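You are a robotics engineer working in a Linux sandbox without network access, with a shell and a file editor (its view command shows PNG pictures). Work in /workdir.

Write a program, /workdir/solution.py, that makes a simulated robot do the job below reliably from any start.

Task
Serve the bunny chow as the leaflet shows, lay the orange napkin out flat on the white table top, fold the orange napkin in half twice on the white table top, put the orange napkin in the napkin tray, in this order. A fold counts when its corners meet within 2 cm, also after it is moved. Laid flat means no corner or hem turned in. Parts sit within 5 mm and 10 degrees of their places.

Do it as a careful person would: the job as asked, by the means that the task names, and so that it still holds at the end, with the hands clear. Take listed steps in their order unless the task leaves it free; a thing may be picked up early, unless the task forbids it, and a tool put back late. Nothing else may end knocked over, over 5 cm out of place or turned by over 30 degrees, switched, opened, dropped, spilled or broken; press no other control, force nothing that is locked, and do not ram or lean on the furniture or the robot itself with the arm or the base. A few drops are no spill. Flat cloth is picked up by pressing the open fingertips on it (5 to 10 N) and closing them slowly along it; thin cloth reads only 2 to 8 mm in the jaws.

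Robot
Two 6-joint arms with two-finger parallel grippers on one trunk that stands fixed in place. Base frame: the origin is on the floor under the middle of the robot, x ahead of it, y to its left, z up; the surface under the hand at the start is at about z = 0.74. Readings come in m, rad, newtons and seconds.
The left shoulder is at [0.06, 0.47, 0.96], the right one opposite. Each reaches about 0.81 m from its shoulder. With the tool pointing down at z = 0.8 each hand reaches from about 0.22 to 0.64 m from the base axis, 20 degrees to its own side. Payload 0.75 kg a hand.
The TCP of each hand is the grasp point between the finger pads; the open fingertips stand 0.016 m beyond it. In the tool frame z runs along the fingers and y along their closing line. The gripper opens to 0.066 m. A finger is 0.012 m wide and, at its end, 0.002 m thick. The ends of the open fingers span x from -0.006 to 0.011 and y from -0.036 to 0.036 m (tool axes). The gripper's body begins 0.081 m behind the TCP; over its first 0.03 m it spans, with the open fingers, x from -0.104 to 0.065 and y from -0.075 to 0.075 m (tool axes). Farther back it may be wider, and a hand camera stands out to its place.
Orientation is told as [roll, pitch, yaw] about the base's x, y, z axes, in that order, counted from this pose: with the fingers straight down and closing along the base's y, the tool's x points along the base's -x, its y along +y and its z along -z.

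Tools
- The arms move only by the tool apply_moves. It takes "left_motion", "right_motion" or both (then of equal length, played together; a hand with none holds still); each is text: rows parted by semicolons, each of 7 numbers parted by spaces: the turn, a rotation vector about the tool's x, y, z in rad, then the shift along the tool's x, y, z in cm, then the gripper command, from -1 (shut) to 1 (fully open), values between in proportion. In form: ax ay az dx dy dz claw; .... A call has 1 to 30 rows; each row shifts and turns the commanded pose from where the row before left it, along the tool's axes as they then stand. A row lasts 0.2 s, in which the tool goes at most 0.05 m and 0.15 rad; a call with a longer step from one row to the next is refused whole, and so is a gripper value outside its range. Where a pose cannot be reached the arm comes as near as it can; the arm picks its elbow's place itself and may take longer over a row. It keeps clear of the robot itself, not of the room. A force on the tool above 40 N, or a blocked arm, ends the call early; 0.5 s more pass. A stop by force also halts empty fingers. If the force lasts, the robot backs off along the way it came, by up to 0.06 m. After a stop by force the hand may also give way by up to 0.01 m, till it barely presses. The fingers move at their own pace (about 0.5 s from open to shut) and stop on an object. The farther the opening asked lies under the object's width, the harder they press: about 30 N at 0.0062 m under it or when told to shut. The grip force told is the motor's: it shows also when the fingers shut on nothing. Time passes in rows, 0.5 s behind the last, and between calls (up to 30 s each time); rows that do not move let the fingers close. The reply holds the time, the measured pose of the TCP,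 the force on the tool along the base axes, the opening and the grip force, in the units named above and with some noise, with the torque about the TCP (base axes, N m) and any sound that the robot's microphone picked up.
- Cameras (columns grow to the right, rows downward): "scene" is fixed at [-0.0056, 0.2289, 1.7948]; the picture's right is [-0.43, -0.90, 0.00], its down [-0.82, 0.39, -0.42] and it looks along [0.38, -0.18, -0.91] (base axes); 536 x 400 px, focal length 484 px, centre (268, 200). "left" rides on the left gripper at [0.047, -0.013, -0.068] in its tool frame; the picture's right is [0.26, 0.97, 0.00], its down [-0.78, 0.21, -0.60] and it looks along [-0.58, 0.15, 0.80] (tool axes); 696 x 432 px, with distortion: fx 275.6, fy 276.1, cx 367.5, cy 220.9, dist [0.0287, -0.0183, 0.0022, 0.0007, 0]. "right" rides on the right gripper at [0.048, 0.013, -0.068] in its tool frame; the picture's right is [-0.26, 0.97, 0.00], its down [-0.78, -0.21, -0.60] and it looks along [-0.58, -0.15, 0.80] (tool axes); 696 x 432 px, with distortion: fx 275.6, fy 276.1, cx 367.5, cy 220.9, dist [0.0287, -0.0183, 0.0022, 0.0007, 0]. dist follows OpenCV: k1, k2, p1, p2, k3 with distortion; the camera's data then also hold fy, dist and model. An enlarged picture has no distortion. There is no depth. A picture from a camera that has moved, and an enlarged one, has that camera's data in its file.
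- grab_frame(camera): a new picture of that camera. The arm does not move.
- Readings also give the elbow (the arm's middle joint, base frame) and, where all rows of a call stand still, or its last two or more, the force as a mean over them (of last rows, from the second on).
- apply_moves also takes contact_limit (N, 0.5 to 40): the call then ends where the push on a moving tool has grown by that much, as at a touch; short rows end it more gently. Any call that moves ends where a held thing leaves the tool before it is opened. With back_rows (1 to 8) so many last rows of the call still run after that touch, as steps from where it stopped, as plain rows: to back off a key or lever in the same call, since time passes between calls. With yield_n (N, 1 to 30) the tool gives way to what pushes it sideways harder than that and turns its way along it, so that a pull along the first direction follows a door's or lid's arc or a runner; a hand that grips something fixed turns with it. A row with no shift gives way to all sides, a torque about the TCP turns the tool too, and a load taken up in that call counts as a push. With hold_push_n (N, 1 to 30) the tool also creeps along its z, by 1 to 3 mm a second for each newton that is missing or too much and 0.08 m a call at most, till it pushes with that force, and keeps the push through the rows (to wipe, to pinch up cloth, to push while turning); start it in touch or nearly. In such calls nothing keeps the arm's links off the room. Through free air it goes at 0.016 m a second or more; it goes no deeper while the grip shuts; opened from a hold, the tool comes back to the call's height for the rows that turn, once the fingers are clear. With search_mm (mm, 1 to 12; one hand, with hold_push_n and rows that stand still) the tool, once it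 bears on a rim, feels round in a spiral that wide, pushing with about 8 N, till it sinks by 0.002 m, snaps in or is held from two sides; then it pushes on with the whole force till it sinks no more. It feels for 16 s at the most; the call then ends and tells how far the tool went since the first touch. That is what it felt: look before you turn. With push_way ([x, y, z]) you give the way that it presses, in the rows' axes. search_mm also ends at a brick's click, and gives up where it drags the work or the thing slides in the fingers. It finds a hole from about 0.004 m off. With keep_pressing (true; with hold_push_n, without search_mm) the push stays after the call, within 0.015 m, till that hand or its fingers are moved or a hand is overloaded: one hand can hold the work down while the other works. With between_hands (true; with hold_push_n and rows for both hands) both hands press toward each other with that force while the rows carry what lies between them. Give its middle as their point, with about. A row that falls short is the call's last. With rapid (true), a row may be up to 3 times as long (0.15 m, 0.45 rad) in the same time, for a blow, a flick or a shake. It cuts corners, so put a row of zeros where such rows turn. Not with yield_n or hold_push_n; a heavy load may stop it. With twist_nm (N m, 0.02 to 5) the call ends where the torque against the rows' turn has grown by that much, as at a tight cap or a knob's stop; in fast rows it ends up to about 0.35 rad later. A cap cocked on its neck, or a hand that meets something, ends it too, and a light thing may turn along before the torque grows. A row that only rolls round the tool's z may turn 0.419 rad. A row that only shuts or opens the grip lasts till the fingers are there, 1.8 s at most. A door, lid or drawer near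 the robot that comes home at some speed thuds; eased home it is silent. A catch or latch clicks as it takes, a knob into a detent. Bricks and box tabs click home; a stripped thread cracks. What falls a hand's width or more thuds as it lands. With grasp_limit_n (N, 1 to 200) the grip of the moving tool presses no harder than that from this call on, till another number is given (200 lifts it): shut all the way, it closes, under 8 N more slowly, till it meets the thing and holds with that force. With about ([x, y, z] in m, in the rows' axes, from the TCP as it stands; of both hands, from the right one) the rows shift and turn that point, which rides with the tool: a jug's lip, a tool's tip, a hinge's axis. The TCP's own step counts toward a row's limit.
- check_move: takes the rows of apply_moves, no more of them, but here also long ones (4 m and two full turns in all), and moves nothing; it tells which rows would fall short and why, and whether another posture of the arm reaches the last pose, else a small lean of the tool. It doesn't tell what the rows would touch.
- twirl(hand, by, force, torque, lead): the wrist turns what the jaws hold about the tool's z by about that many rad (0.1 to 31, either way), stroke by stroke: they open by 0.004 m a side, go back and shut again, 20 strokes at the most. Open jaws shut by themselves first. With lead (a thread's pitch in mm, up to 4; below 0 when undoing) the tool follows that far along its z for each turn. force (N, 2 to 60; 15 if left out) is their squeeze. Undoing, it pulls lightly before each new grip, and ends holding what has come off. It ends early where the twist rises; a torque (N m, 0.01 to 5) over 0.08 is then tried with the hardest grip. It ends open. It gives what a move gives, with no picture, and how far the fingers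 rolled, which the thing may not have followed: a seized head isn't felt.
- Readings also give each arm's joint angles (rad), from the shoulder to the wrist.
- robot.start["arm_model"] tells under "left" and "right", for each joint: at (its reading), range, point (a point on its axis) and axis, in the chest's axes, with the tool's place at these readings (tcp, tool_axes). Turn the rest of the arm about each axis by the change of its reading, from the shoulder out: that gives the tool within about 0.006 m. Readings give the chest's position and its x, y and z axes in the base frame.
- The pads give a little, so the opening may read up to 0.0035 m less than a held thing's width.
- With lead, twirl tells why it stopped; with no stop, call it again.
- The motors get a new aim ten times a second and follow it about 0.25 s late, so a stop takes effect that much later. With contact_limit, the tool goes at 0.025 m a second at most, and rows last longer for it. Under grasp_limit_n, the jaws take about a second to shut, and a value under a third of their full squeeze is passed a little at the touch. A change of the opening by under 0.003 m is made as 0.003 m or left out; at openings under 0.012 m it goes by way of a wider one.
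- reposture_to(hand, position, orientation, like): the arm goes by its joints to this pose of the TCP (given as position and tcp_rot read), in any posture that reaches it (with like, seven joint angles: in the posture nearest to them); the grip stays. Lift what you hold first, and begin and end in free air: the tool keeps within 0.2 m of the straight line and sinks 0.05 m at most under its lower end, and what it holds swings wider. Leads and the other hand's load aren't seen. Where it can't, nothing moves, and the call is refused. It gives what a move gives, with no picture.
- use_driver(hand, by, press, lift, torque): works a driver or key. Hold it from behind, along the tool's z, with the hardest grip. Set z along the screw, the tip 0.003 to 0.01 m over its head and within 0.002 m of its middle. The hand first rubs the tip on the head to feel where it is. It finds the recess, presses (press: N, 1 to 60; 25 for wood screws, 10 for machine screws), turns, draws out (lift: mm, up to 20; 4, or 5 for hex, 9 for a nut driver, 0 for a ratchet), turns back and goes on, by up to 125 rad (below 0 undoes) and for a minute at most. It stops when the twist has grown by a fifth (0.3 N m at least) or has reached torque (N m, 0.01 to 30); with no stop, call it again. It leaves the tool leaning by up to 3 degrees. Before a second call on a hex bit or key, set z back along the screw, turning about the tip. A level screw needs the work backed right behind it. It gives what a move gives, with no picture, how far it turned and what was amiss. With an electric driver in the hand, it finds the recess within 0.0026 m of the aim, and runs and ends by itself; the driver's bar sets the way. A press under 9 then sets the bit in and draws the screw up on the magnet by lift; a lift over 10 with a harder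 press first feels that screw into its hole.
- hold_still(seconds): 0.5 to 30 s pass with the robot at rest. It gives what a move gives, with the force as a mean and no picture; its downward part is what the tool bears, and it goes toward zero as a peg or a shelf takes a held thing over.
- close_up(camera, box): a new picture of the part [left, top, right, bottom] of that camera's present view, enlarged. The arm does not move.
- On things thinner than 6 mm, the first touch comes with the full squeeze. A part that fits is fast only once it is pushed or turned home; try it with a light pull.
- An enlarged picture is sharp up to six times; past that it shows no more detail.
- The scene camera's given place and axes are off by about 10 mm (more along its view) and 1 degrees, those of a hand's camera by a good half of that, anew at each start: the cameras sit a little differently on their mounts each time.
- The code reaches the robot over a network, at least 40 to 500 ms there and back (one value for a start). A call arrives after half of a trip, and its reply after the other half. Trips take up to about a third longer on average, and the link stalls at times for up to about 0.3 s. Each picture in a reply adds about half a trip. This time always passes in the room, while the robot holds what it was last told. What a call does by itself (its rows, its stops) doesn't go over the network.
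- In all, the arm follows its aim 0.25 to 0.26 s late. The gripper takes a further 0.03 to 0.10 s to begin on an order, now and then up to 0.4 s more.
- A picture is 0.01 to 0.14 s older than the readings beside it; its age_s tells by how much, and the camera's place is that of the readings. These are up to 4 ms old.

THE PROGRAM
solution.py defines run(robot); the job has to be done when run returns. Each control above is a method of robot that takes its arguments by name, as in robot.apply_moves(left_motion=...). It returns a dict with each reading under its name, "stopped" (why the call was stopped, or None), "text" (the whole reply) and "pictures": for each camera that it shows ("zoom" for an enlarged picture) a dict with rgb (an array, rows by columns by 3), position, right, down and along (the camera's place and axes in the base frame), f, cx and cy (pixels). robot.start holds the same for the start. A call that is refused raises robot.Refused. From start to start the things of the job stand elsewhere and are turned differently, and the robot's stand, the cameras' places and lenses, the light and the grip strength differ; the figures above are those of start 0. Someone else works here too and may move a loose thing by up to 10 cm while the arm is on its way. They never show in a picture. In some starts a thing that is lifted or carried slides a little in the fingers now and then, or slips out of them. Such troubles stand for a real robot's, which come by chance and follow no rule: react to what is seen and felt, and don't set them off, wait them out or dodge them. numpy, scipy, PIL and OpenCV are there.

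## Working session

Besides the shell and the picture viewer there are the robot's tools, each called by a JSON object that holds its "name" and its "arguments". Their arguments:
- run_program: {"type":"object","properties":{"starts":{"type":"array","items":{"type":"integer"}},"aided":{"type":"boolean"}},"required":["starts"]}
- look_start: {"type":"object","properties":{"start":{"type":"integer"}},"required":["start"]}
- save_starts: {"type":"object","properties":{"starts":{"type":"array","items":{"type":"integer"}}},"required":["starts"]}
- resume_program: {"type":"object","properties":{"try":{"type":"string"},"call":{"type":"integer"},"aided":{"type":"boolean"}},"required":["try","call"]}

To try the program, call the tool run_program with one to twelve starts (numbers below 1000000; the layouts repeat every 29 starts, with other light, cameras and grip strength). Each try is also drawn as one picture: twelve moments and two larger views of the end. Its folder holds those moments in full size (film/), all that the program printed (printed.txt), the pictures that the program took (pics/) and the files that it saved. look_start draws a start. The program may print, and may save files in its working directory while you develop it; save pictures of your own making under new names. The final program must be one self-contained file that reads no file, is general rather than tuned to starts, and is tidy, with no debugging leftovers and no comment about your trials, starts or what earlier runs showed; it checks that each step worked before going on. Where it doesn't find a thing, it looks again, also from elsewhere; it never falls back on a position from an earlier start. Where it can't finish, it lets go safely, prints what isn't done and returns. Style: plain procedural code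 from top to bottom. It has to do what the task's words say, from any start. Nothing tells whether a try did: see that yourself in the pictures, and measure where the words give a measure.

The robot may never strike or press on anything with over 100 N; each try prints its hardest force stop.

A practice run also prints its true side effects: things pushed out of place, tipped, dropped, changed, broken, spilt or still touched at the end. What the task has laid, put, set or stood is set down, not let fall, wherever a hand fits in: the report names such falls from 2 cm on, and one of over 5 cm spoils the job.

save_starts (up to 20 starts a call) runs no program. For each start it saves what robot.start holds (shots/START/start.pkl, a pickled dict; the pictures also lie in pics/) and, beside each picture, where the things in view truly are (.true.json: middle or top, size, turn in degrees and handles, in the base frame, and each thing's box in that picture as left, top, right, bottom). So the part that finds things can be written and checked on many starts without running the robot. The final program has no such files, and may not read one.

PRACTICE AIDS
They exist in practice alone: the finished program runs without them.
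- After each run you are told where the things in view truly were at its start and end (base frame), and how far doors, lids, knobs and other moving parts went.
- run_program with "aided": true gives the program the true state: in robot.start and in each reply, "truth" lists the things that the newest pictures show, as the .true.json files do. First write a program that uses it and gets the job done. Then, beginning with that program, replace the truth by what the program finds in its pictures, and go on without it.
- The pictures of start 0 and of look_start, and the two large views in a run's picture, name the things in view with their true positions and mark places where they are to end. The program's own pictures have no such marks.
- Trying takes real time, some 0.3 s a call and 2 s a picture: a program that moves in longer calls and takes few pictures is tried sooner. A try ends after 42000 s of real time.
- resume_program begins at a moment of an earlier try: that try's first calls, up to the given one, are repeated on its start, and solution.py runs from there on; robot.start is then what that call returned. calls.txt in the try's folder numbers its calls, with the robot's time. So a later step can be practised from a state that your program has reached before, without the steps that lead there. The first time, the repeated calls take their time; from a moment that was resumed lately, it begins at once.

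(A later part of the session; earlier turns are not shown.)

{"name": "run_program", "arguments": {"starts": [1,6,7,15,27,14], "aided": true}}

```text
start 1: the program ran to its end; ended at 359 s after 204 calls; force stops 0; side effects: none; picture: runs/050_start1/film.png
truly, at the start (base frame, m): serving board middle [0.341, -0.168, 0.748], turned -96.0 degrees; curry-filled loaf middle [0.492, -0.443, 0.77], turned 79.0 degrees; bread plug middle [0.586, 0.037, 0.752], turned -86.0 degrees; sambal spoon middle [0.469, -0.121, 0.746], turned 88.0 degrees; carrot sambal dish middle [0.535, -0.325, 0.756], turned -18.0 degrees; chutney dish middle [0.553, -0.059, 0.756], turned -13.0 degrees; raita dish middle [0.334, -0.352, 0.756], turned 115.0 degrees; orange napkin middle [0.475, 0.188, 0.755], its own corners [[0.447, 0.202, 0.74], [0.418, 0.111, 0.76], [0.496, 0.051, 0.741], [0.566, 0.292, 0.741]], 38% lying open; white table top top [0.556, 0.04, 0.74], turned -90.0 degrees; tray top [0.38, 0.401, 0.745], turned -88.0 degrees; leaflet middle [0.769, -0.151, 0.873], turned -91.0 degrees; napkin tray middle [0.38, 0.401, 0.754], turned -88.0 degrees
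truly, at the end (base frame, m): serving board middle [0.342, -0.168, 0.748], turned -96.0 degrees; curry-filled loaf middle [0.348, -0.103, 0.779], turned -96.0 degrees; bread plug middle [0.346, -0.101, 0.812], turned -96.0 degrees; sambal spoon middle [0.281, -0.2, 0.755], turned -96.0 degrees; carrot sambal dish middle [0.389, -0.185, 0.765], turned -67.0 degrees; chutney dish middle [0.383, -0.248, 0.765], turned -105.0 degrees; raita dish middle [0.333, -0.212, 0.765], turned 156.0 degrees; orange napkin middle [0.475, 0.188, 0.755], its own corners [[0.447, 0.202, 0.74], [0.418, 0.111, 0.76], [0.496, 0.051, 0.741], [0.566, 0.292, 0.741]], 38% lying open; white table top top [0.556, 0.04, 0.74], turned -90.0 degrees; tray top [0.38, 0.401, 0.745], turned -88.0 degrees; napkin tray middle [0.38, 0.401, 0.754], turned -88.0 degrees
['loaf', 'plug', 'chutney', 'carrot', 'raita', 'spoon'] 204

start 6: the program ran to its end; ended at 583 s after 402 calls; force stops 1, the hardest at 40 N; side effects: none; picture: runs/050_start6/film.png
truly, at the start (base frame, m): serving board middle [0.414, -0.07, 0.748], turned 92.0 degrees; curry-filled loaf middle [0.53, -0.282, 0.77], turned -60.0 degrees; bread plug middle [0.368, -0.308, 0.752], turned -123.0 degrees; sambal spoon middle [0.584, 0.023, 0.746], turned -19.0 degrees; carrot sambal dish middle [0.627, -0.193, 0.756], turned 151.0 degrees; chutney dish middle [0.568, -0.091, 0.756], turned -96.0 degrees; raita dish middle [0.609, -0.384, 0.756], turned -33.0 degrees; orange napkin middle [0.559, 0.23, 0.759], its own corners [[0.536, 0.255, 0.74], [0.564, 0.155, 0.746], [0.599, 0.095, 0.741], [0.62, 0.304, 0.741]], 29% lying open; white table top top [0.606, 0.09, 0.74], turned -90.0 degrees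; tray top [0.493, 0.513, 0.745], turned -94.0 degrees
truly, at the end (base frame, m): serving board middle [0.354, -0.099, 0.748], turned 73.0 degrees; curry-filled loaf middle [0.336, -0.161, 0.779], turned -107.0 degrees; bread plug middle [0.334, -0.162, 0.812], turned -107.0 degrees; sambal spoon middle [0.418, -0.079, 0.755], turned 75.0 degrees; carrot sambal dish middle [0.311, -0.073, 0.765], turned 16.0 degrees; chutney dish middle [0.329, -0.012, 0.765], turned -40.0 degrees; raita dish middle [0.372, -0.059, 0.765], turned 36.0 degrees; orange napkin middle [0.559, 0.23, 0.759], its own corners [[0.536, 0.255, 0.74], [0.564, 0.155, 0.746], [0.599, 0.095, 0.741], [0.62, 0.304, 0.741]], 29% lying open; white table top top [0.606, 0.09, 0.74], turned -90.0 degrees; tray top [0.493, 0.513, 0.745], turned -94.0 degrees; napkin tray middle [0.493, 0.513, 0.754], turned -94.0 degrees; leaflet middle [0.814, -0.127, 0.873], turned -88.0 degrees
['loaf', 'plug', 'chutney', 'carrot', 'raita'] 402

start 7: the program ran to its end; ended at 452 s after 265 calls; force stops 0; side effects: none; picture: runs/050_start7/film.png
truly, at the start (base frame, m): serving board middle [0.313, -0.077, 0.748], turned -88.0 degrees; curry-filled loaf middle [0.487, -0.305, 0.77], turned 133.0 degrees; bread plug middle [0.468, -0.171, 0.752], turned 114.0 degrees; sambal spoon middle [0.52, 0.07, 0.746], turned -166.0 degrees; carrot sambal dish middle [0.25, -0.242, 0.756], turned 104.0 degrees; chutney dish middle [0.539, -0.024, 0.756], turned 35.0 degrees; raita dish middle [0.341, -0.259, 0.756], turned -174.0 degrees; orange napkin middle [0.385, 0.293, 0.76], its own corners [[0.371, 0.318, 0.741], [0.307, 0.247, 0.74], [0.361, 0.182, 0.741], [0.507, 0.354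, 0.741]], 33% lying open; white table top top [0.506, 0.14, 0.74], turned -90.0 degrees; tray top [0.343, 0.558, 0.745], turned -71.0 degrees; leaflet middle [0.715, -0.024, 0.873], turned -91.0 degrees; napkin tray middle [0.343, 0.558, 0.754], turned -71.0 degrees
truly, at the end (base frame, m): serving board middle [0.321, -0.072, 0.748], turned -85.0 degrees; curry-filled loaf middle [0.316, -0.01, 0.779], turned -85.0 degrees; bread plug middle [0.315, -0.012, 0.812], turned -85.0 degrees; sambal spoon middle [0.27, -0.114, 0.755], turned -83.0 degrees; carrot sambal dish middle [0.371, -0.08, 0.765], turned 49.0 degrees; chutney dish middle [0.377, -0.144, 0.765], turned 88.0 degrees; raita dish middle [0.32, -0.116, 0.765], turned -118.0 degrees; orange napkin middle [0.385, 0.293, 0.76], its own corners [[0.371, 0.318, 0.741], [0.307, 0.247, 0.74], [0.361, 0.182, 0.741], [0.507, 0.354, 0.741]], 33% lying open; white table top top [0.506, 0.14, 0.74], turned -90.0 degrees; tray top [0.343, 0.558, 0.745], turned -71.0 degrees; leaflet middle [0.715, -0.024, 0.873], turned -91.0 degrees
['loaf', 'plug', 'chutney', 'carrot', 'raita', 'spoon'] 265

start 15: the program ran to its end; ended at 532 s after 381 calls; force stops 0; side effects: none; picture: runs/050_start15/film.png
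truly, at the start (base frame, m): serving board middle [0.242, -0.133, 0.748], turned -95.0 degrees; curry-filled loaf middle [0.384, -0.33, 0.77], turned 20.0 degrees; bread plug middle [0.472, -0.054, 0.752], turned 124.0 degrees; sambal spoon middle [0.485, -0.126, 0.746], turned -9.0 degrees; carrot sambal dish middle [0.313, 0.066, 0.756], turned -69.0 degrees; chutney dish middle [0.495, -0.273, 0.756], turned -47.0 degrees; raita dish middle [0.248, -0.334, 0.756], turned -85.0 degrees; orange napkin middle [0.367, 0.181, 0.759], its own corners [[0.347, 0.209, 0.74], [0.293, 0.14, 0.757], [0.372, 0.046, 0.741], [0.456, 0.261, 0.741]], 32% lying open; white table top top [0.456, 0.09, 0.74], turned -90.0 degrees; tray top [0.355, 0.514, 0.745], turned -108.0 degrees; napkin tray middle [0.355, 0.514, 0.754], turned -108.0 degrees; leaflet middle [0.669, -0.075, 0.873], turned -89.0 degrees
truly, at the end (base frame, m): serving board middle [0.284, -0.128, 0.748], turned -93.0 degrees; curry-filled loaf middle [0.286, -0.066, 0.779], turned -93.0 degrees; bread plug middle [0.285, -0.067, 0.812], turned -93.0 degrees; sambal spoon middle [0.226, -0.168, 0.755], turned -94.0 degrees; carrot sambal dish middle [0.333, -0.143, 0.765], turned -93.0 degrees; chutney dish middle [0.329, -0.207, 0.765], turned -138.0 degrees; raita dish middle [0.278, -0.173, 0.765], turned -78.0 degrees; orange napkin middle [0.367, 0.181, 0.759], its own corners [[0.347, 0.209, 0.74], [0.293, 0.14, 0.757], [0.372, 0.046, 0.741], [0.456, 0.261, 0.741]], 32% lying open; white table top top [0.456, 0.09, 0.74], turned -90.0 degrees; tray top [0.355, 0.514, 0.745], turned -108.0 degrees; napkin tray middle [0.355, 0.514, 0.754], turned -108.0 degrees; leaflet middle [0.669, -0.075,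 0.873], turned -89.0 degrees
['loaf', 'plug', 'chutney', 'carrot', 'raita'] 381

start 27: the program ran to its end; ended at 338 s after 237 calls; force stops 0; side effects: none; picture: runs/050_start27/film.png
truly, at the start (base frame, m): serving board middle [0.277, -0.242, 0.748], turned -4.0 degrees; curry-filled loaf middle [0.487, -0.217, 0.77], turned 123.0 degrees; bread plug middle [0.509, -0.446, 0.752], turned -103.0 degrees; sambal spoon middle [0.379, -0.064, 0.746], turned -22.0 degrees; carrot sambal dish middle [0.319, -0.546, 0.756], turned 45.0 degrees; chutney dish middle [0.412, -0.399, 0.756], turned 138.0 degrees; raita dish middle [0.326, -0.409, 0.756], turned 163.0 degrees; orange napkin middle [0.408, 0.132, 0.759], its own corners [[0.385, 0.148, 0.74], [0.348, 0.087, 0.767], [0.454, 0.004, 0.741], [0.475, 0.211, 0.741]], 30% lying open; white table top top [0.456, -0.01, 0.74], turned -90.0 degrees; tray top [0.362, 0.382, 0.745], turned -80.0 degrees; leaflet middle [0.662, -0.172, 0.873], turned -92.0 degrees; napkin tray middle [0.362, 0.382, 0.754], turned -80.0 degrees
truly, at the end (base frame, m): serving board middle [0.299, -0.242, 0.748], turned -3.0 degrees; curry-filled loaf middle [0.234, -0.24, 0.779], turned -3.0 degrees; bread plug middle [0.233, -0.24, 0.812], turned 177.0 degrees; sambal spoon middle [0.334, -0.299, 0.755], turned -3.0 degrees; carrot sambal dish middle [0.313, -0.193, 0.765], turned 43.0 degrees; chutney dish middle [0.378, -0.196, 0.765], turned 133.0 degrees; raita dish middle [0.342, -0.249, 0.765], turned -68.0 degrees; orange napkin middle [0.408, 0.132, 0.759], its own corners [[0.385, 0.148, 0.74], [0.348, 0.087, 0.767], [0.454, 0.004, 0.741], [0.475, 0.211, 0.741]], 30% lying open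; white table top top [0.456, -0.01, 0.74], turned -90.0 degrees; tray top [0.362, 0.382, 0.745], turned -80.0 degrees; napkin tray middle [0.362, 0.382, 0.754], turned -80.0 degrees; leaflet middle [0.662, -0.172, 0.873], turned -92.0 degrees
['loaf', 'plug', 'chutney', 'carrot', 'raita', 'spoon'] 237

start 14: the program ran to its end; ended at 348 s after 284 calls; force stops 0; side effects: none; picture: runs/050_start14/film.png
truly, at the start (base frame, m): serving board middle [0.342, -0.11, 0.748], turned -89.0 degrees; curry-filled loaf middle [0.513, -0.287, 0.77], turned -31.0 degrees; bread plug middle [0.606, -0.083, 0.752], turned 174.0 degrees; sambal spoon middle [0.574, 0.01, 0.746], turned -164.0 degrees; carrot sambal dish middle [0.433, -0.435, 0.756], turned -149.0 degrees; chutney dish middle [0.612, -0.211, 0.756], turned -106.0 degrees; raita dish middle [0.633, -0.367, 0.756], turned -51.0 degrees; orange napkin middle [0.487, 0.172, 0.758], its own corners [[0.466, 0.178, 0.74], [0.434, 0.091, 0.757], [0.5, 0.05, 0.741], [0.572, 0.255, 0.741]], 31% lying open; white table top top [0.556, 0.04, 0.74], turned -90.0 degrees; tray top [0.516, 0.475, 0.745], turned -113.0 degrees
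truly, at the end (base frame, m): serving board middle [0.341, -0.115, 0.748], turned -89.0 degrees; curry-filled loaf middle [0.339, -0.053, 0.779], turned 91.0 degrees; bread plug middle [0.341, -0.055, 0.812], turned -89.0 degrees; sambal spoon middle [0.574, 0.01, 0.746], turned -164.0 degrees; carrot sambal dish middle [0.391, -0.126, 0.765], turned 121.0 degrees; chutney dish middle [0.392, -0.19, 0.765], turned -132.0 degrees; raita dish middle [0.339, -0.162, 0.772], turned -29.0 degrees; orange napkin middle [0.487, 0.172, 0.758], its own corners [[0.466, 0.178, 0.74], [0.434, 0.091, 0.757], [0.5, 0.05, 0.741], [0.572, 0.255, 0.741]], 31% lying open; white table top top [0.556, 0.04, 0.74], turned -90.0 degrees; tray top [0.516, 0.475, 0.745], turned -113.0 degrees; napkin tray middle [0.516, 0.475, 0.754], turned -113.0 degrees; leaflet middle [0.765, -0.085, 0.873], turned -92.0 degrees
['loaf', 'plug', 'chutney', 'carrot'] 284
```

```bash
cd /workdir; for r in runs/050*; do echo == $r; grep -E "TRUE|False|LOST|CAUGHT|stop|board" $r/dev.txt | cut -c1-110 | sed 's/   TRUE //; s/yaw/y/; s/tilt/t/' | tr '\n' '|'; echo; done
```

```text
== runs/050_start1
loaf [ 1.8 -1.5] y 0 t 0 [0.749, 0.809]|plug [-2.9 -4. ] y 0 t 0 [0.8, 0.824]|chutney [ 0.  -1.2] y 0 t 0 [0.749, 0.781]|carrot [-0.1 -0.5] y 0 t 0 [0.749, 0.781]|raita [ 0.7 -0.4] y 0 t 0 [0.749, 0.781]|spoon [-1.5 -1.3] y 0 t 0 [0.749, 0.761]|
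== runs/050_start14
loaf [1.  0.2] y 0 t 5 [0.749, 0.816]|loaf [ 0.9 -0.8] y 0 t 0 [0.749, 0.809]|plug [3.  1.1] y -1 t 0 [0.8, 0.824]|chutney [-0.2 -0.6] y 0 t 0 [0.749, 0.781]|carrot [-0.1 -0.2] y 0 t 0 [0.749, 0.781]|raita [-2.   1.3] y 0 t 18 [0.746, 0.793]|raita [3.  1.2] y 0 t 66 [0.738, 0.806]|raita False 347.2|
== runs/050_start15
   board grip 0.0235 0.042|   board [0.0387 0.0026 0.0084]|loaf [ 1.2 -4.4] y 0 t 6 [0.749, 0.816]|loaf [ 0.9 -0.3] y 0 t 0 [0.749, 0.809]|plug [ 2.  -2.2] y 0 t 0 [0.8, 0.824]|chutney [ 0.5 -0.9] y 0 t 0 [0.749, 0.781]|carrot [ 0.3 -0.5] y 0 t 0 [0.749, 0.781]|raita [0.1 0.5] y 0 t 0 [0.749, 0.781]|spoon [ 3.3 -0.8] y -1 t 0 [0.749, 0.761]|   [256] stop: stopped in row 3 (right hand): the held thing left the tool; the commanded pose is now the meas|   LOST spoon [ 0.238  -0.1228  0.8118 -0.1949 -0.0134 -1.6086]|   [270] stop: stopped in row 1 (right hand): the held thing left the tool; the commanded pose is now the meas|   [281] stop: stopped in row 1 (right hand): the held thing left the tool; the commanded pose is now the meas|   [293] stop: stopped in row 1 (right hand): the held thing left the tool; the commanded pose is now the meas|   [306] stop: stopped in row 1 (right hand): the held thing left the tool; the commanded pose is now the meas|   [317] stop: stopped in row 1 (right hand): the held thing left the tool; the commanded pose is now the meas|   [329] stop: stopped in row 1 (right hand): the held thing left the tool; the commanded pose is now the meas|   [341] stop: stopped in row 1 (right hand): the held thing left the tool; the commanded pose is now the meas|   [353] stop: stopped in row 1 (right hand): the held thing left the tool; the commanded pose is now the meas|   [365] stop: stopped in row 1 (right hand): the held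 thing left the tool; the commanded pose is now the meas|   [377] stop: stopped in row 1 (right hand): the held thing left the tool; the commanded pose is now the meas|spoon False 531.5|
== runs/050_start27
   board grip 0.0222 0.03|   board [0.0249 0.0012 0.0161]|loaf [-2.  -1.5] y 0 t 0 [0.749, 0.809]|plug [-2.9 -3.5] y 0 t 0 [0.8, 0.824]|chutney [1.5 0.1] y 0 t 0 [0.749, 0.781]|carrot [ 0.4 -0.3] y 0 t 0 [0.749, 0.781]|raita [-0.7 -0.7] y 0 t 0 [0.749, 0.781]|spoon [-5.7 -0.3] y -1 t 4 [0.748, 0.768]|spoon [-1.8  0.9] y 0 t 0 [0.749, 0.761]|
== runs/050_start6
loaf [-0.   0.2] y 1 t 0 [0.749, 0.809]|plug [-2.9  3.3] y 1 t 10 [0.8, 0.833]|plug [-3.9  3.4] y 0 t 0 [0.8, 0.824]|chutney [-1.2  1.4] y 0 t 0 [0.749, 0.781]|carrot [-0.2  0.6] y 0 t 0 [0.749, 0.781]|raita [-1.1  0.8] y 0 t 0 [0.749, 0.781]|spoon [-1.6 -0.1] y 1 t 4 [0.748, 0.767]|   [257] stop: stopped in row 3 (right hand): the held thing left the tool; the commanded pose is now the meas|   LOST spoon [ 0.4661 -0.0533  0.8172  0.053   0.0852 -1.5153]|   [273] stop: stopped in row 3 (right hand): the force on the tool passed its limit at 40 N (the readings are|   LOST spoon [ 0.4619 -0.0722  0.806  -0.0134 -0.0117  1.5856]|   [289] stop: stopped in row 3 (right hand): the held thing left the tool; the commanded pose is now the meas|   LOST spoon [ 0.4551 -0.0789  0.808  -0.0174 -0.0251  1.5369]|   [304] stop: stopped in row 3 (right hand): the held thing left the tool; the commanded pose is now the meas|   LOST spoon [ 0.4462 -0.0863  0.8083 -0.0044 -0.0153  1.4947]|   [319] stop: stopped in row 3 (right hand): the held thing left the tool; the commanded pose is now the meas|   LOST spoon [ 0.4397 -0.0941  0.8082 -0.0136 -0.0205  1.4366]|   [335] stop: stopped in row 3 (right hand): the held thing left the tool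; the commanded pose is now the meas|   LOST spoon [ 0.4386 -0.093   0.8083 -0.0022  0.0922  1.4459]|   [351] stop: stopped in row 3 (right hand): the held thing left the tool; the commanded pose is now the meas|   LOST spoon [ 0.4389 -0.0916  0.809   0.0049  0.0887  1.4466]|   [366] stop: stopped in row 3 (right hand): the held thing left the tool; the commanded pose is now the meas|   LOST spoon [ 0.4407 -0.0823  0.8071  0.0174 -0.1709 -1.6997]|   [382] stop: stopped in row 3 (right hand): the held thing left the tool; the commanded pose is now the meas|   LOST spoon [ 0.4399 -0.0815  0.8071  0.0107 -0.0191  1.4377]|   [397] stop: stopped in row 3 (right hand): the held thing left the tool; the commanded pose is now the meas|   LOST spoon [ 0.4422 -0.0675  0.8091 -0.1029 -0.0453 -1.693 ]|spoon False 582.9|
== runs/050_start7
loaf [1.  0.2] y 0 t 0 [0.749, 0.809]|plug [ 2.9 -1.9] y 0 t 0 [0.8, 0.824]|chutney [1.7 0. ] y 0 t 0 [0.749, 0.781]|carrot [ 0.6 -0.6] y 0 t 0 [0.749, 0.781]|raita [-0.3 -0.8] y 0 t 0 [0.749, 0.781]|   [210] stop: stopped in row 6 (left hand): the held thing left the tool; the commanded pose is now the measu|   LOST spoon [ 0.5135  0.0719  0.8345  0.1538 -0.0242 -2.7727]|spoon [-2.3  1.5] y 2 t 0 [0.749, 0.761]|
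```

```bash
cd /workdir; ls; wc -l src/*.py; cat build.sh; cat src/p1_arms.py
```

```text
D0.pkl
D15.pkl
D17.pkl
D8.pkl
__pycache__
build.sh
cal.py
cams4.pkl
dev_hooks.py
dv.py
e1.py
e2.py
e3.py
e4.py
e5.py
e6.py
e7.py
e8.py
e9.py
ex_cloth.py
lay.py
lib.py
lv.py
m.sh
mont.py
off.py
pics
runs
shots
solution.py
src
start0
t1.py
t10.py
t11.py
t12.py
t13.py
t14.py
t15.py
t16.py
t17.py
t18.py
t19.py
t2.py
t20.py
t21.py
t3.py
t4.py
t4b.py
t5.py
t6.py
t7.py
t8.py
t9.py
v
xl.py
  285 src/p1_arms.py
  460 src/p2_sight.py
  165 src/p3_survey.py
  125 src/p4_room.py
  409 src/p5_serve.py
 1444 total
#!/bin/bash
# build.sh [experiment file]: concatenates the sources into solution.py
cd /workdir
if [ -n "$1" ]; then cat src/p*.py dev_hooks.py "$@" > solution.py; else cat src/p*.py > solution.py; fi
cat src/p*.py > lib.py; python3 -m py_compile solution.py
"""Serve the bunny chow, spread the napkin, fold it twice and put it in its tray.

Lengths are in metres, angles in radians.  A pose of a hand is
[x, y, z, roll, pitch, yaw], with x, y, z the point between its fingertips.
"""
import cv2
import numpy as np
from scipy import ndimage
from scipy.optimize import least_squares
from scipy.spatial.transform import Rotation

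HANDS = ("left", "right")
SIDE = {"left": 1.0, "right": -1.0}
TABLE = 0.74
OPENING = 0.066
TIP = np.array([0.0035, 0.0, 0.016])
DOWN = np.diag([-1.0, 1.0, -1.0])
FLANGE = np.array([[0.0, 0.0, 1.0], [0.0, 1.0, 0.0], [-1.0, 0.0, 0.0]])
UPPER_ARM, ELBOW_BEND, FOREARM, WRIST = np.hypot(0.3, 0.06), np.arctan2(0.06, 0.3), 0.3, 0.2
JOINT_LOW = np.array([-2.9, -1.7, 0.2, -2.0, 0.22, -2.9])
JOINT_HIGH = np.array([2.9, 1.15, 2.95, 2.0, 2.1, 2.9])
# A first guess of how far each joint trails its command when it runs backward and forward.
TRAIL = np.array([[-0.002, -0.015, -0.008, -0.002, -0.005, -0.002], [0.002, 0.0, 0.0, 0.002, 0.0, 0.002]])

JOB = {}     # the robot, its last reply and the steps that are done
ARM = {}     # for each hand: its calibration and what it was last told
PLACE = {}   # for each thing: [x, y, yaw], as last seen
LEVEL = {}   # for each thing that is not on the table top itself: the height of its underside


# ---------------------------------------------------------------- geometry

def turn(axis, angle):
    """Rotation matrices about the x (0), y (1) or z (2) axis."""
    angle = np.asarray(angle, float)
    i, j = (axis + 1) % 3, (axis + 2) % 3
    m = np.zeros(angle.shape + (3, 3))
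    m[..., axis, axis] = 1.0
    m[..., i, i] = m[..., j, j] = np.cos(angle)
    m[..., j, i] = np.sin(angle)
    m[..., i, j] = -np.sin(angle)
    return m


def spin(vector):
    return Rotation.from_rotvec(vector).as_matrix()


def spin_of(matrix):
    return Rotation.from_matrix(matrix).as_rotvec()


def wrap(angle, period=2 * np.pi):
    return (angle + period / 2) % period - period / 2


def length(v):
    return np.linalg.norm(v, axis=-1)


def unit(v):
    return v / np.maximum(length(v), 1e-9)[..., None]


def heading(v):
    return np.arctan2(v[..., 1], v[..., 0])


def way(angle):
    return np.stack([np.cos(angle), np.sin(angle)], -1)


def at_height(xy, z):
    xy = np.asarray(xy, float)[..., :2]
    return np.concatenate([xy, np.broadcast_to(z, xy.shape[:-1])[..., None]], -1)


def attitude(pose):
    """The tool's axes (as columns) at these poses."""
    return turn(2, pose[..., 5]) @ turn(1, pose[..., 4]) @ turn(0, pose[..., 3]) @ DOWN


def make_pose(hand, point, axes):
    """The pose with this point and these axes, its yaw on the turn the wrist can take."""
    pose = np.r_[point, Rotation.from_matrix(axes @ DOWN).as_euler("xyz")]
    outward = bearing(hand, point)
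    pose[5] = outward + wrap(pose[5] - outward)
    return pose


def raised(pose, by):
    return pose + np.array([0, 0, by, 0, 0, 0])


def other(hand):
    return "right" if hand == "left" else "left"


# ---------------------------------------------------------------- arms

def bearing(hand, point):
    return heading(np.asarray(point)[..., :2] - ARM[hand]["shoulder"][:2])


def forward(hand, q):
    """TCP and tool axes for these joint angles."""
    waist = turn(2, q[..., 0])
    upper = waist @ turn(1, q[..., 1] + ELBOW_BEND)
    fore = waist @ turn(1, q[..., 1] + q[..., 2] - np.pi / 2)
    axes = fore @ turn(0, q[..., 3]) @ turn(1, q[..., 4]) @ turn(0, q[..., 5]) @ FLANGE
    tcp = UPPER_ARM * upper[..., 2] + FOREARM * fore[..., 0] + WRIST * axes[..., 2]
    return ARM[hand]["shoulder"] + tcp, axes


def inverse(hand, tcp, axes, longest=UPPER_ARM + FOREARM - 1e-4):
    """Joint angles, elbow up; a pose beyond reach gives the arm stretched towards it."""
    w = tcp - WRIST * axes[..., 2] - ARM[hand]["shoulder"]
    span = np.minimum(length(w), longest)
    rise = np.arctan2(length(w[..., :2]), w[..., 2])
    upper = rise - np.arccos((UPPER_ARM ** 2 + span ** 2 - FOREARM ** 2) / (2 * UPPER_ARM * span))
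    fore = np.arctan2(UPPER_ARM * np.cos(upper) - span * np.cos(rise),
                      span * np.sin(rise) - UPPER_ARM * np.sin(upper))
    m = np.swapaxes(turn(2, heading(w)) @ turn(1, fore), -1, -2) @ axes @ FLANGE.T
    return np.stack([heading(w), upper - ELBOW_BEND, fore - upper + ELBOW_BEND + np.pi / 2,
                     np.arctan2(m[..., 1, 0], -m[..., 2, 0]), np.arccos(np.clip(m[..., 0, 0], -1, 1)),
                     np.arctan2(m[..., 0, 1], m[..., 0, 2])], -1)


def joints_for(hand, pose):
    """The joint readings at which the fingertips truly are at this pose."""
    fault, axes = ARM[hand]["fault"], attitude(pose)
    return inverse(hand, pose[..., :3] - axes @ TIP - fault[6:9], axes, 0.602) - fault[:6]


def true_tool(hand, q, fault):
    """True TCP and axes at these readings.  A fault holds the six joint offsets,
    the shift of the arm's foot, and the shift and turn of the hand's camera."""
    tcp, axes = forward(hand, q + fault[:6])
    return tcp + fault[6:9], axes


def reachable(hand, pose):
    q = joints_for(hand, pose)
    bend = q[..., 2] + ARM[hand]["fault"][2]
    return ((q > JOINT_LOW) & (q < JOINT_HIGH)).all(-1) & (bend > 0.46)


def read_tool(hand, reply):
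    angles = np.r_[0.0, 0.0, 0.0, reply[hand + "_tcp_rot"]]
    return np.array(reply[hand + "_position"], float), attitude(angles)


def read_joints(hand):
    return inverse(hand, *read_tool(hand, JOB["reply"]))


def where(hand):
    """The pose at which the fingertips are now."""
    tcp, axes = true_tool(hand, read_joints(hand), ARM[hand]["fault"])
    return make_pose(hand, tcp + axes @ TIP, axes)


def gap(hand):
    return JOB["reply"][hand + "_finger_gap"]


def begin(robot):
    for state in (JOB, ARM, PLACE, LEVEL):
        state.clear()
    JOB.update(robot=robot, reply=robot.start, done=[])
    for hand in HANDS:
        tcp, axes = read_tool(hand, robot.start)
        picture = robot.start["pictures"][hand]
        shoulder = np.add(robot.start["chest position"], robot.start["arm_model"][hand]["point"][1])
        ARM[hand] = dict(shoulder=shoulder, fault=np.zeros(15), lead=np.zeros(6), trail=TRAIL.copy(), aim=(tcp, axes),
                         opening=gap(hand), white=None, drifted=False,
                         mount=(axes.T @ (picture["position"] - tcp), axes.T @ camera_axes(picture)))
        ARM[hand]["goal"] = where(hand)


def learn_trail(hand, commands, before):
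    """Note how far the joints that ran in this move trail their commands."""
    q = read_joints(hand)
    last_step = commands[-1] - commands[max(len(commands) - 4, 0)]
    for trail, sign in zip(ARM[hand]["trail"], (-1, 1)):
        ran = (sign * (q - before) > 0.008) & (sign * last_step > 0.003)
        trail += 0.35 * np.clip(commands[-1] - q - trail, -0.015, 0.015) * ran


def play(paths, **options):
    """Run rows of [pose, opening] for one or both hands.  True if nothing stopped them."""
    count = max(len(path) for path in paths.values())
    for first in range(0, count, 30):
        motions, commands = {}, {}
        for hand, path in paths.items():
            arm = ARM[hand]
            part = np.asarray(path)[np.minimum(np.arange(first, min(first + 30, count)), len(path) - 1)]
            commands[hand] = np.vstack([inverse(hand, *arm["aim"]), joints_for(hand, part[:, :6]) + arm["lead"]])
            aims = [arm["aim"], *zip(*forward(hand, commands[hand][1:]))]
            rows = [np.r_[spin_of(a.T @ b), a.T @ (q - p) * 100, np.clip(2 * opening / OPENING - 1, -1, 1)]
                    for (p, a), (q, b), opening in zip(aims, aims[1:], part[:, 6])]
            motions[hand + "_motion"] = ";".join(" ".join("%.5f" % v for v in row) for row in rows)
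            arm.update(aim=aims[-1], goal=part[-1, :6], opening=part[-1, 6])
        before = {hand: read_joints(hand) for hand in paths}
        reply = JOB["reply"] = JOB["robot"].apply_moves(**motions, **options)
        for hand in paths:
            if reply["stopped"] or "hold_push_n" in options or any(key.startswith(hand + " hand") for key in reply):
                ARM[hand].update(aim=read_tool(hand, reply), goal=where(hand), lead=np.zeros(6), drifted=True)
            else:
                learn_trail(hand, commands[hand], before[hand])
        if reply["stopped"]:
            return False
    return True


def line(start, end, count, opening):
    """Rows from one pose to another that set off and arrive gently."""
    s = np.arange(1, count + 1) / count
    s = 0.5 * s + 0.25 * (1 - np.cos(np.pi * s))
    return np.c_[start + s[:, None] * (end - start), np.full(count, opening)]


def glide(routes, pace=0.03, opening=None, fine=False, **options):
    """Take the hands together through their lists of poses, by pace per row.
    A fine move keeps the lead that was learnt against the joints' friction."""
    routes = {hand: np.vstack([ARM[hand]["goal"], route]) for hand, route in routes.items()}
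    paths = {hand: [] for hand in routes}
    for leg in range(max(len(route) for route in routes.values()) - 1):
        ends = {hand: route[np.minimum([leg, leg + 1], len(route) - 1)] for hand, route in routes.items()}
        count = max(max(length(b[:3] - a[:3]) / pace, length(b[3:] - a[3:]) / min(0.1, 5 * pace))
                    for a, b in ends.values())
        for hand, (a, b) in ends.items():
            width = ARM[hand]["opening"] if opening is None else opening
            paths[hand].extend(line(a, b, int(count) + 1, width))
    if not fine:
        for hand in routes:
            ARM[hand]["lead"] = np.zeros(6)
    return play(paths, **options)


def creep(poses, pace=0.008):
    """A short, exact move: the command runs ahead of each joint by as much as that joint will trail it."""
    for hand, pose in poses.items():
        arm, q = ARM[hand], read_joints(hand)
        to_go, lag = joints_for(hand, pose) - q, inverse(hand, *arm["aim"]) - q
        back, forth = 0.7 * arm["trail"] + 0.3 * arm["trail"].mean(0)
        lead = np.where(to_go > 0.0015, np.maximum(lag, forth), np.where(to_go < -0.0015, np.minimum(lag, back), lag))
        arm["lead"] = np.clip(lead, -0.06, 0.06)
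    return glide(poses, pace, fine=True)


def trim(hands, within, tries=3):
    """Correct these hands sideways, at the height they have got to."""
    for _ in range(tries):
        misses = {hand: where(hand) - ARM[hand]["goal"] for hand in hands}
        astray = {hand: raised(ARM[hand]["goal"], miss[2]) for hand, miss in misses.items()
                  if length(miss[:2]) > within or length(wrap(miss[3:])) > 0.02}
        if not astray:
            return
        creep(astray)


def renew_aim(hand):
    """After a touch the commanded pose is known only roughly: set it anew, in free air."""
    arm = ARM[hand]
    if arm["drifted"]:
        tcp, axes = arm["aim"]
        try:
            JOB["reply"] = JOB["robot"].reposture_to(
                hand=hand, position=tcp.tolist(), like=JOB["reply"][hand + "_joint angles"],
                orientation=Rotation.from_matrix(axes @ DOWN).as_euler("xyz").tolist())
            arm["drifted"] = False
        except JOB["robot"].Refused:
            pass


def set_opening(hands, opening, rows=1, **options):
    """Move the fingers to this opening in so many rows, with the hands still."""
    steps = np.arange(1, rows + 1) / rows
    return play({hand: [np.r_[ARM[hand]["goal"], gap(hand) + s * (opening - gap(hand))] for s in steps]
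                 for hand in hands}, **options)


def rest_pose(hand):
    return np.array([0.3, 0.46 * SIDE[hand], 1.0, 0.0, 0.0, 0.0])
```

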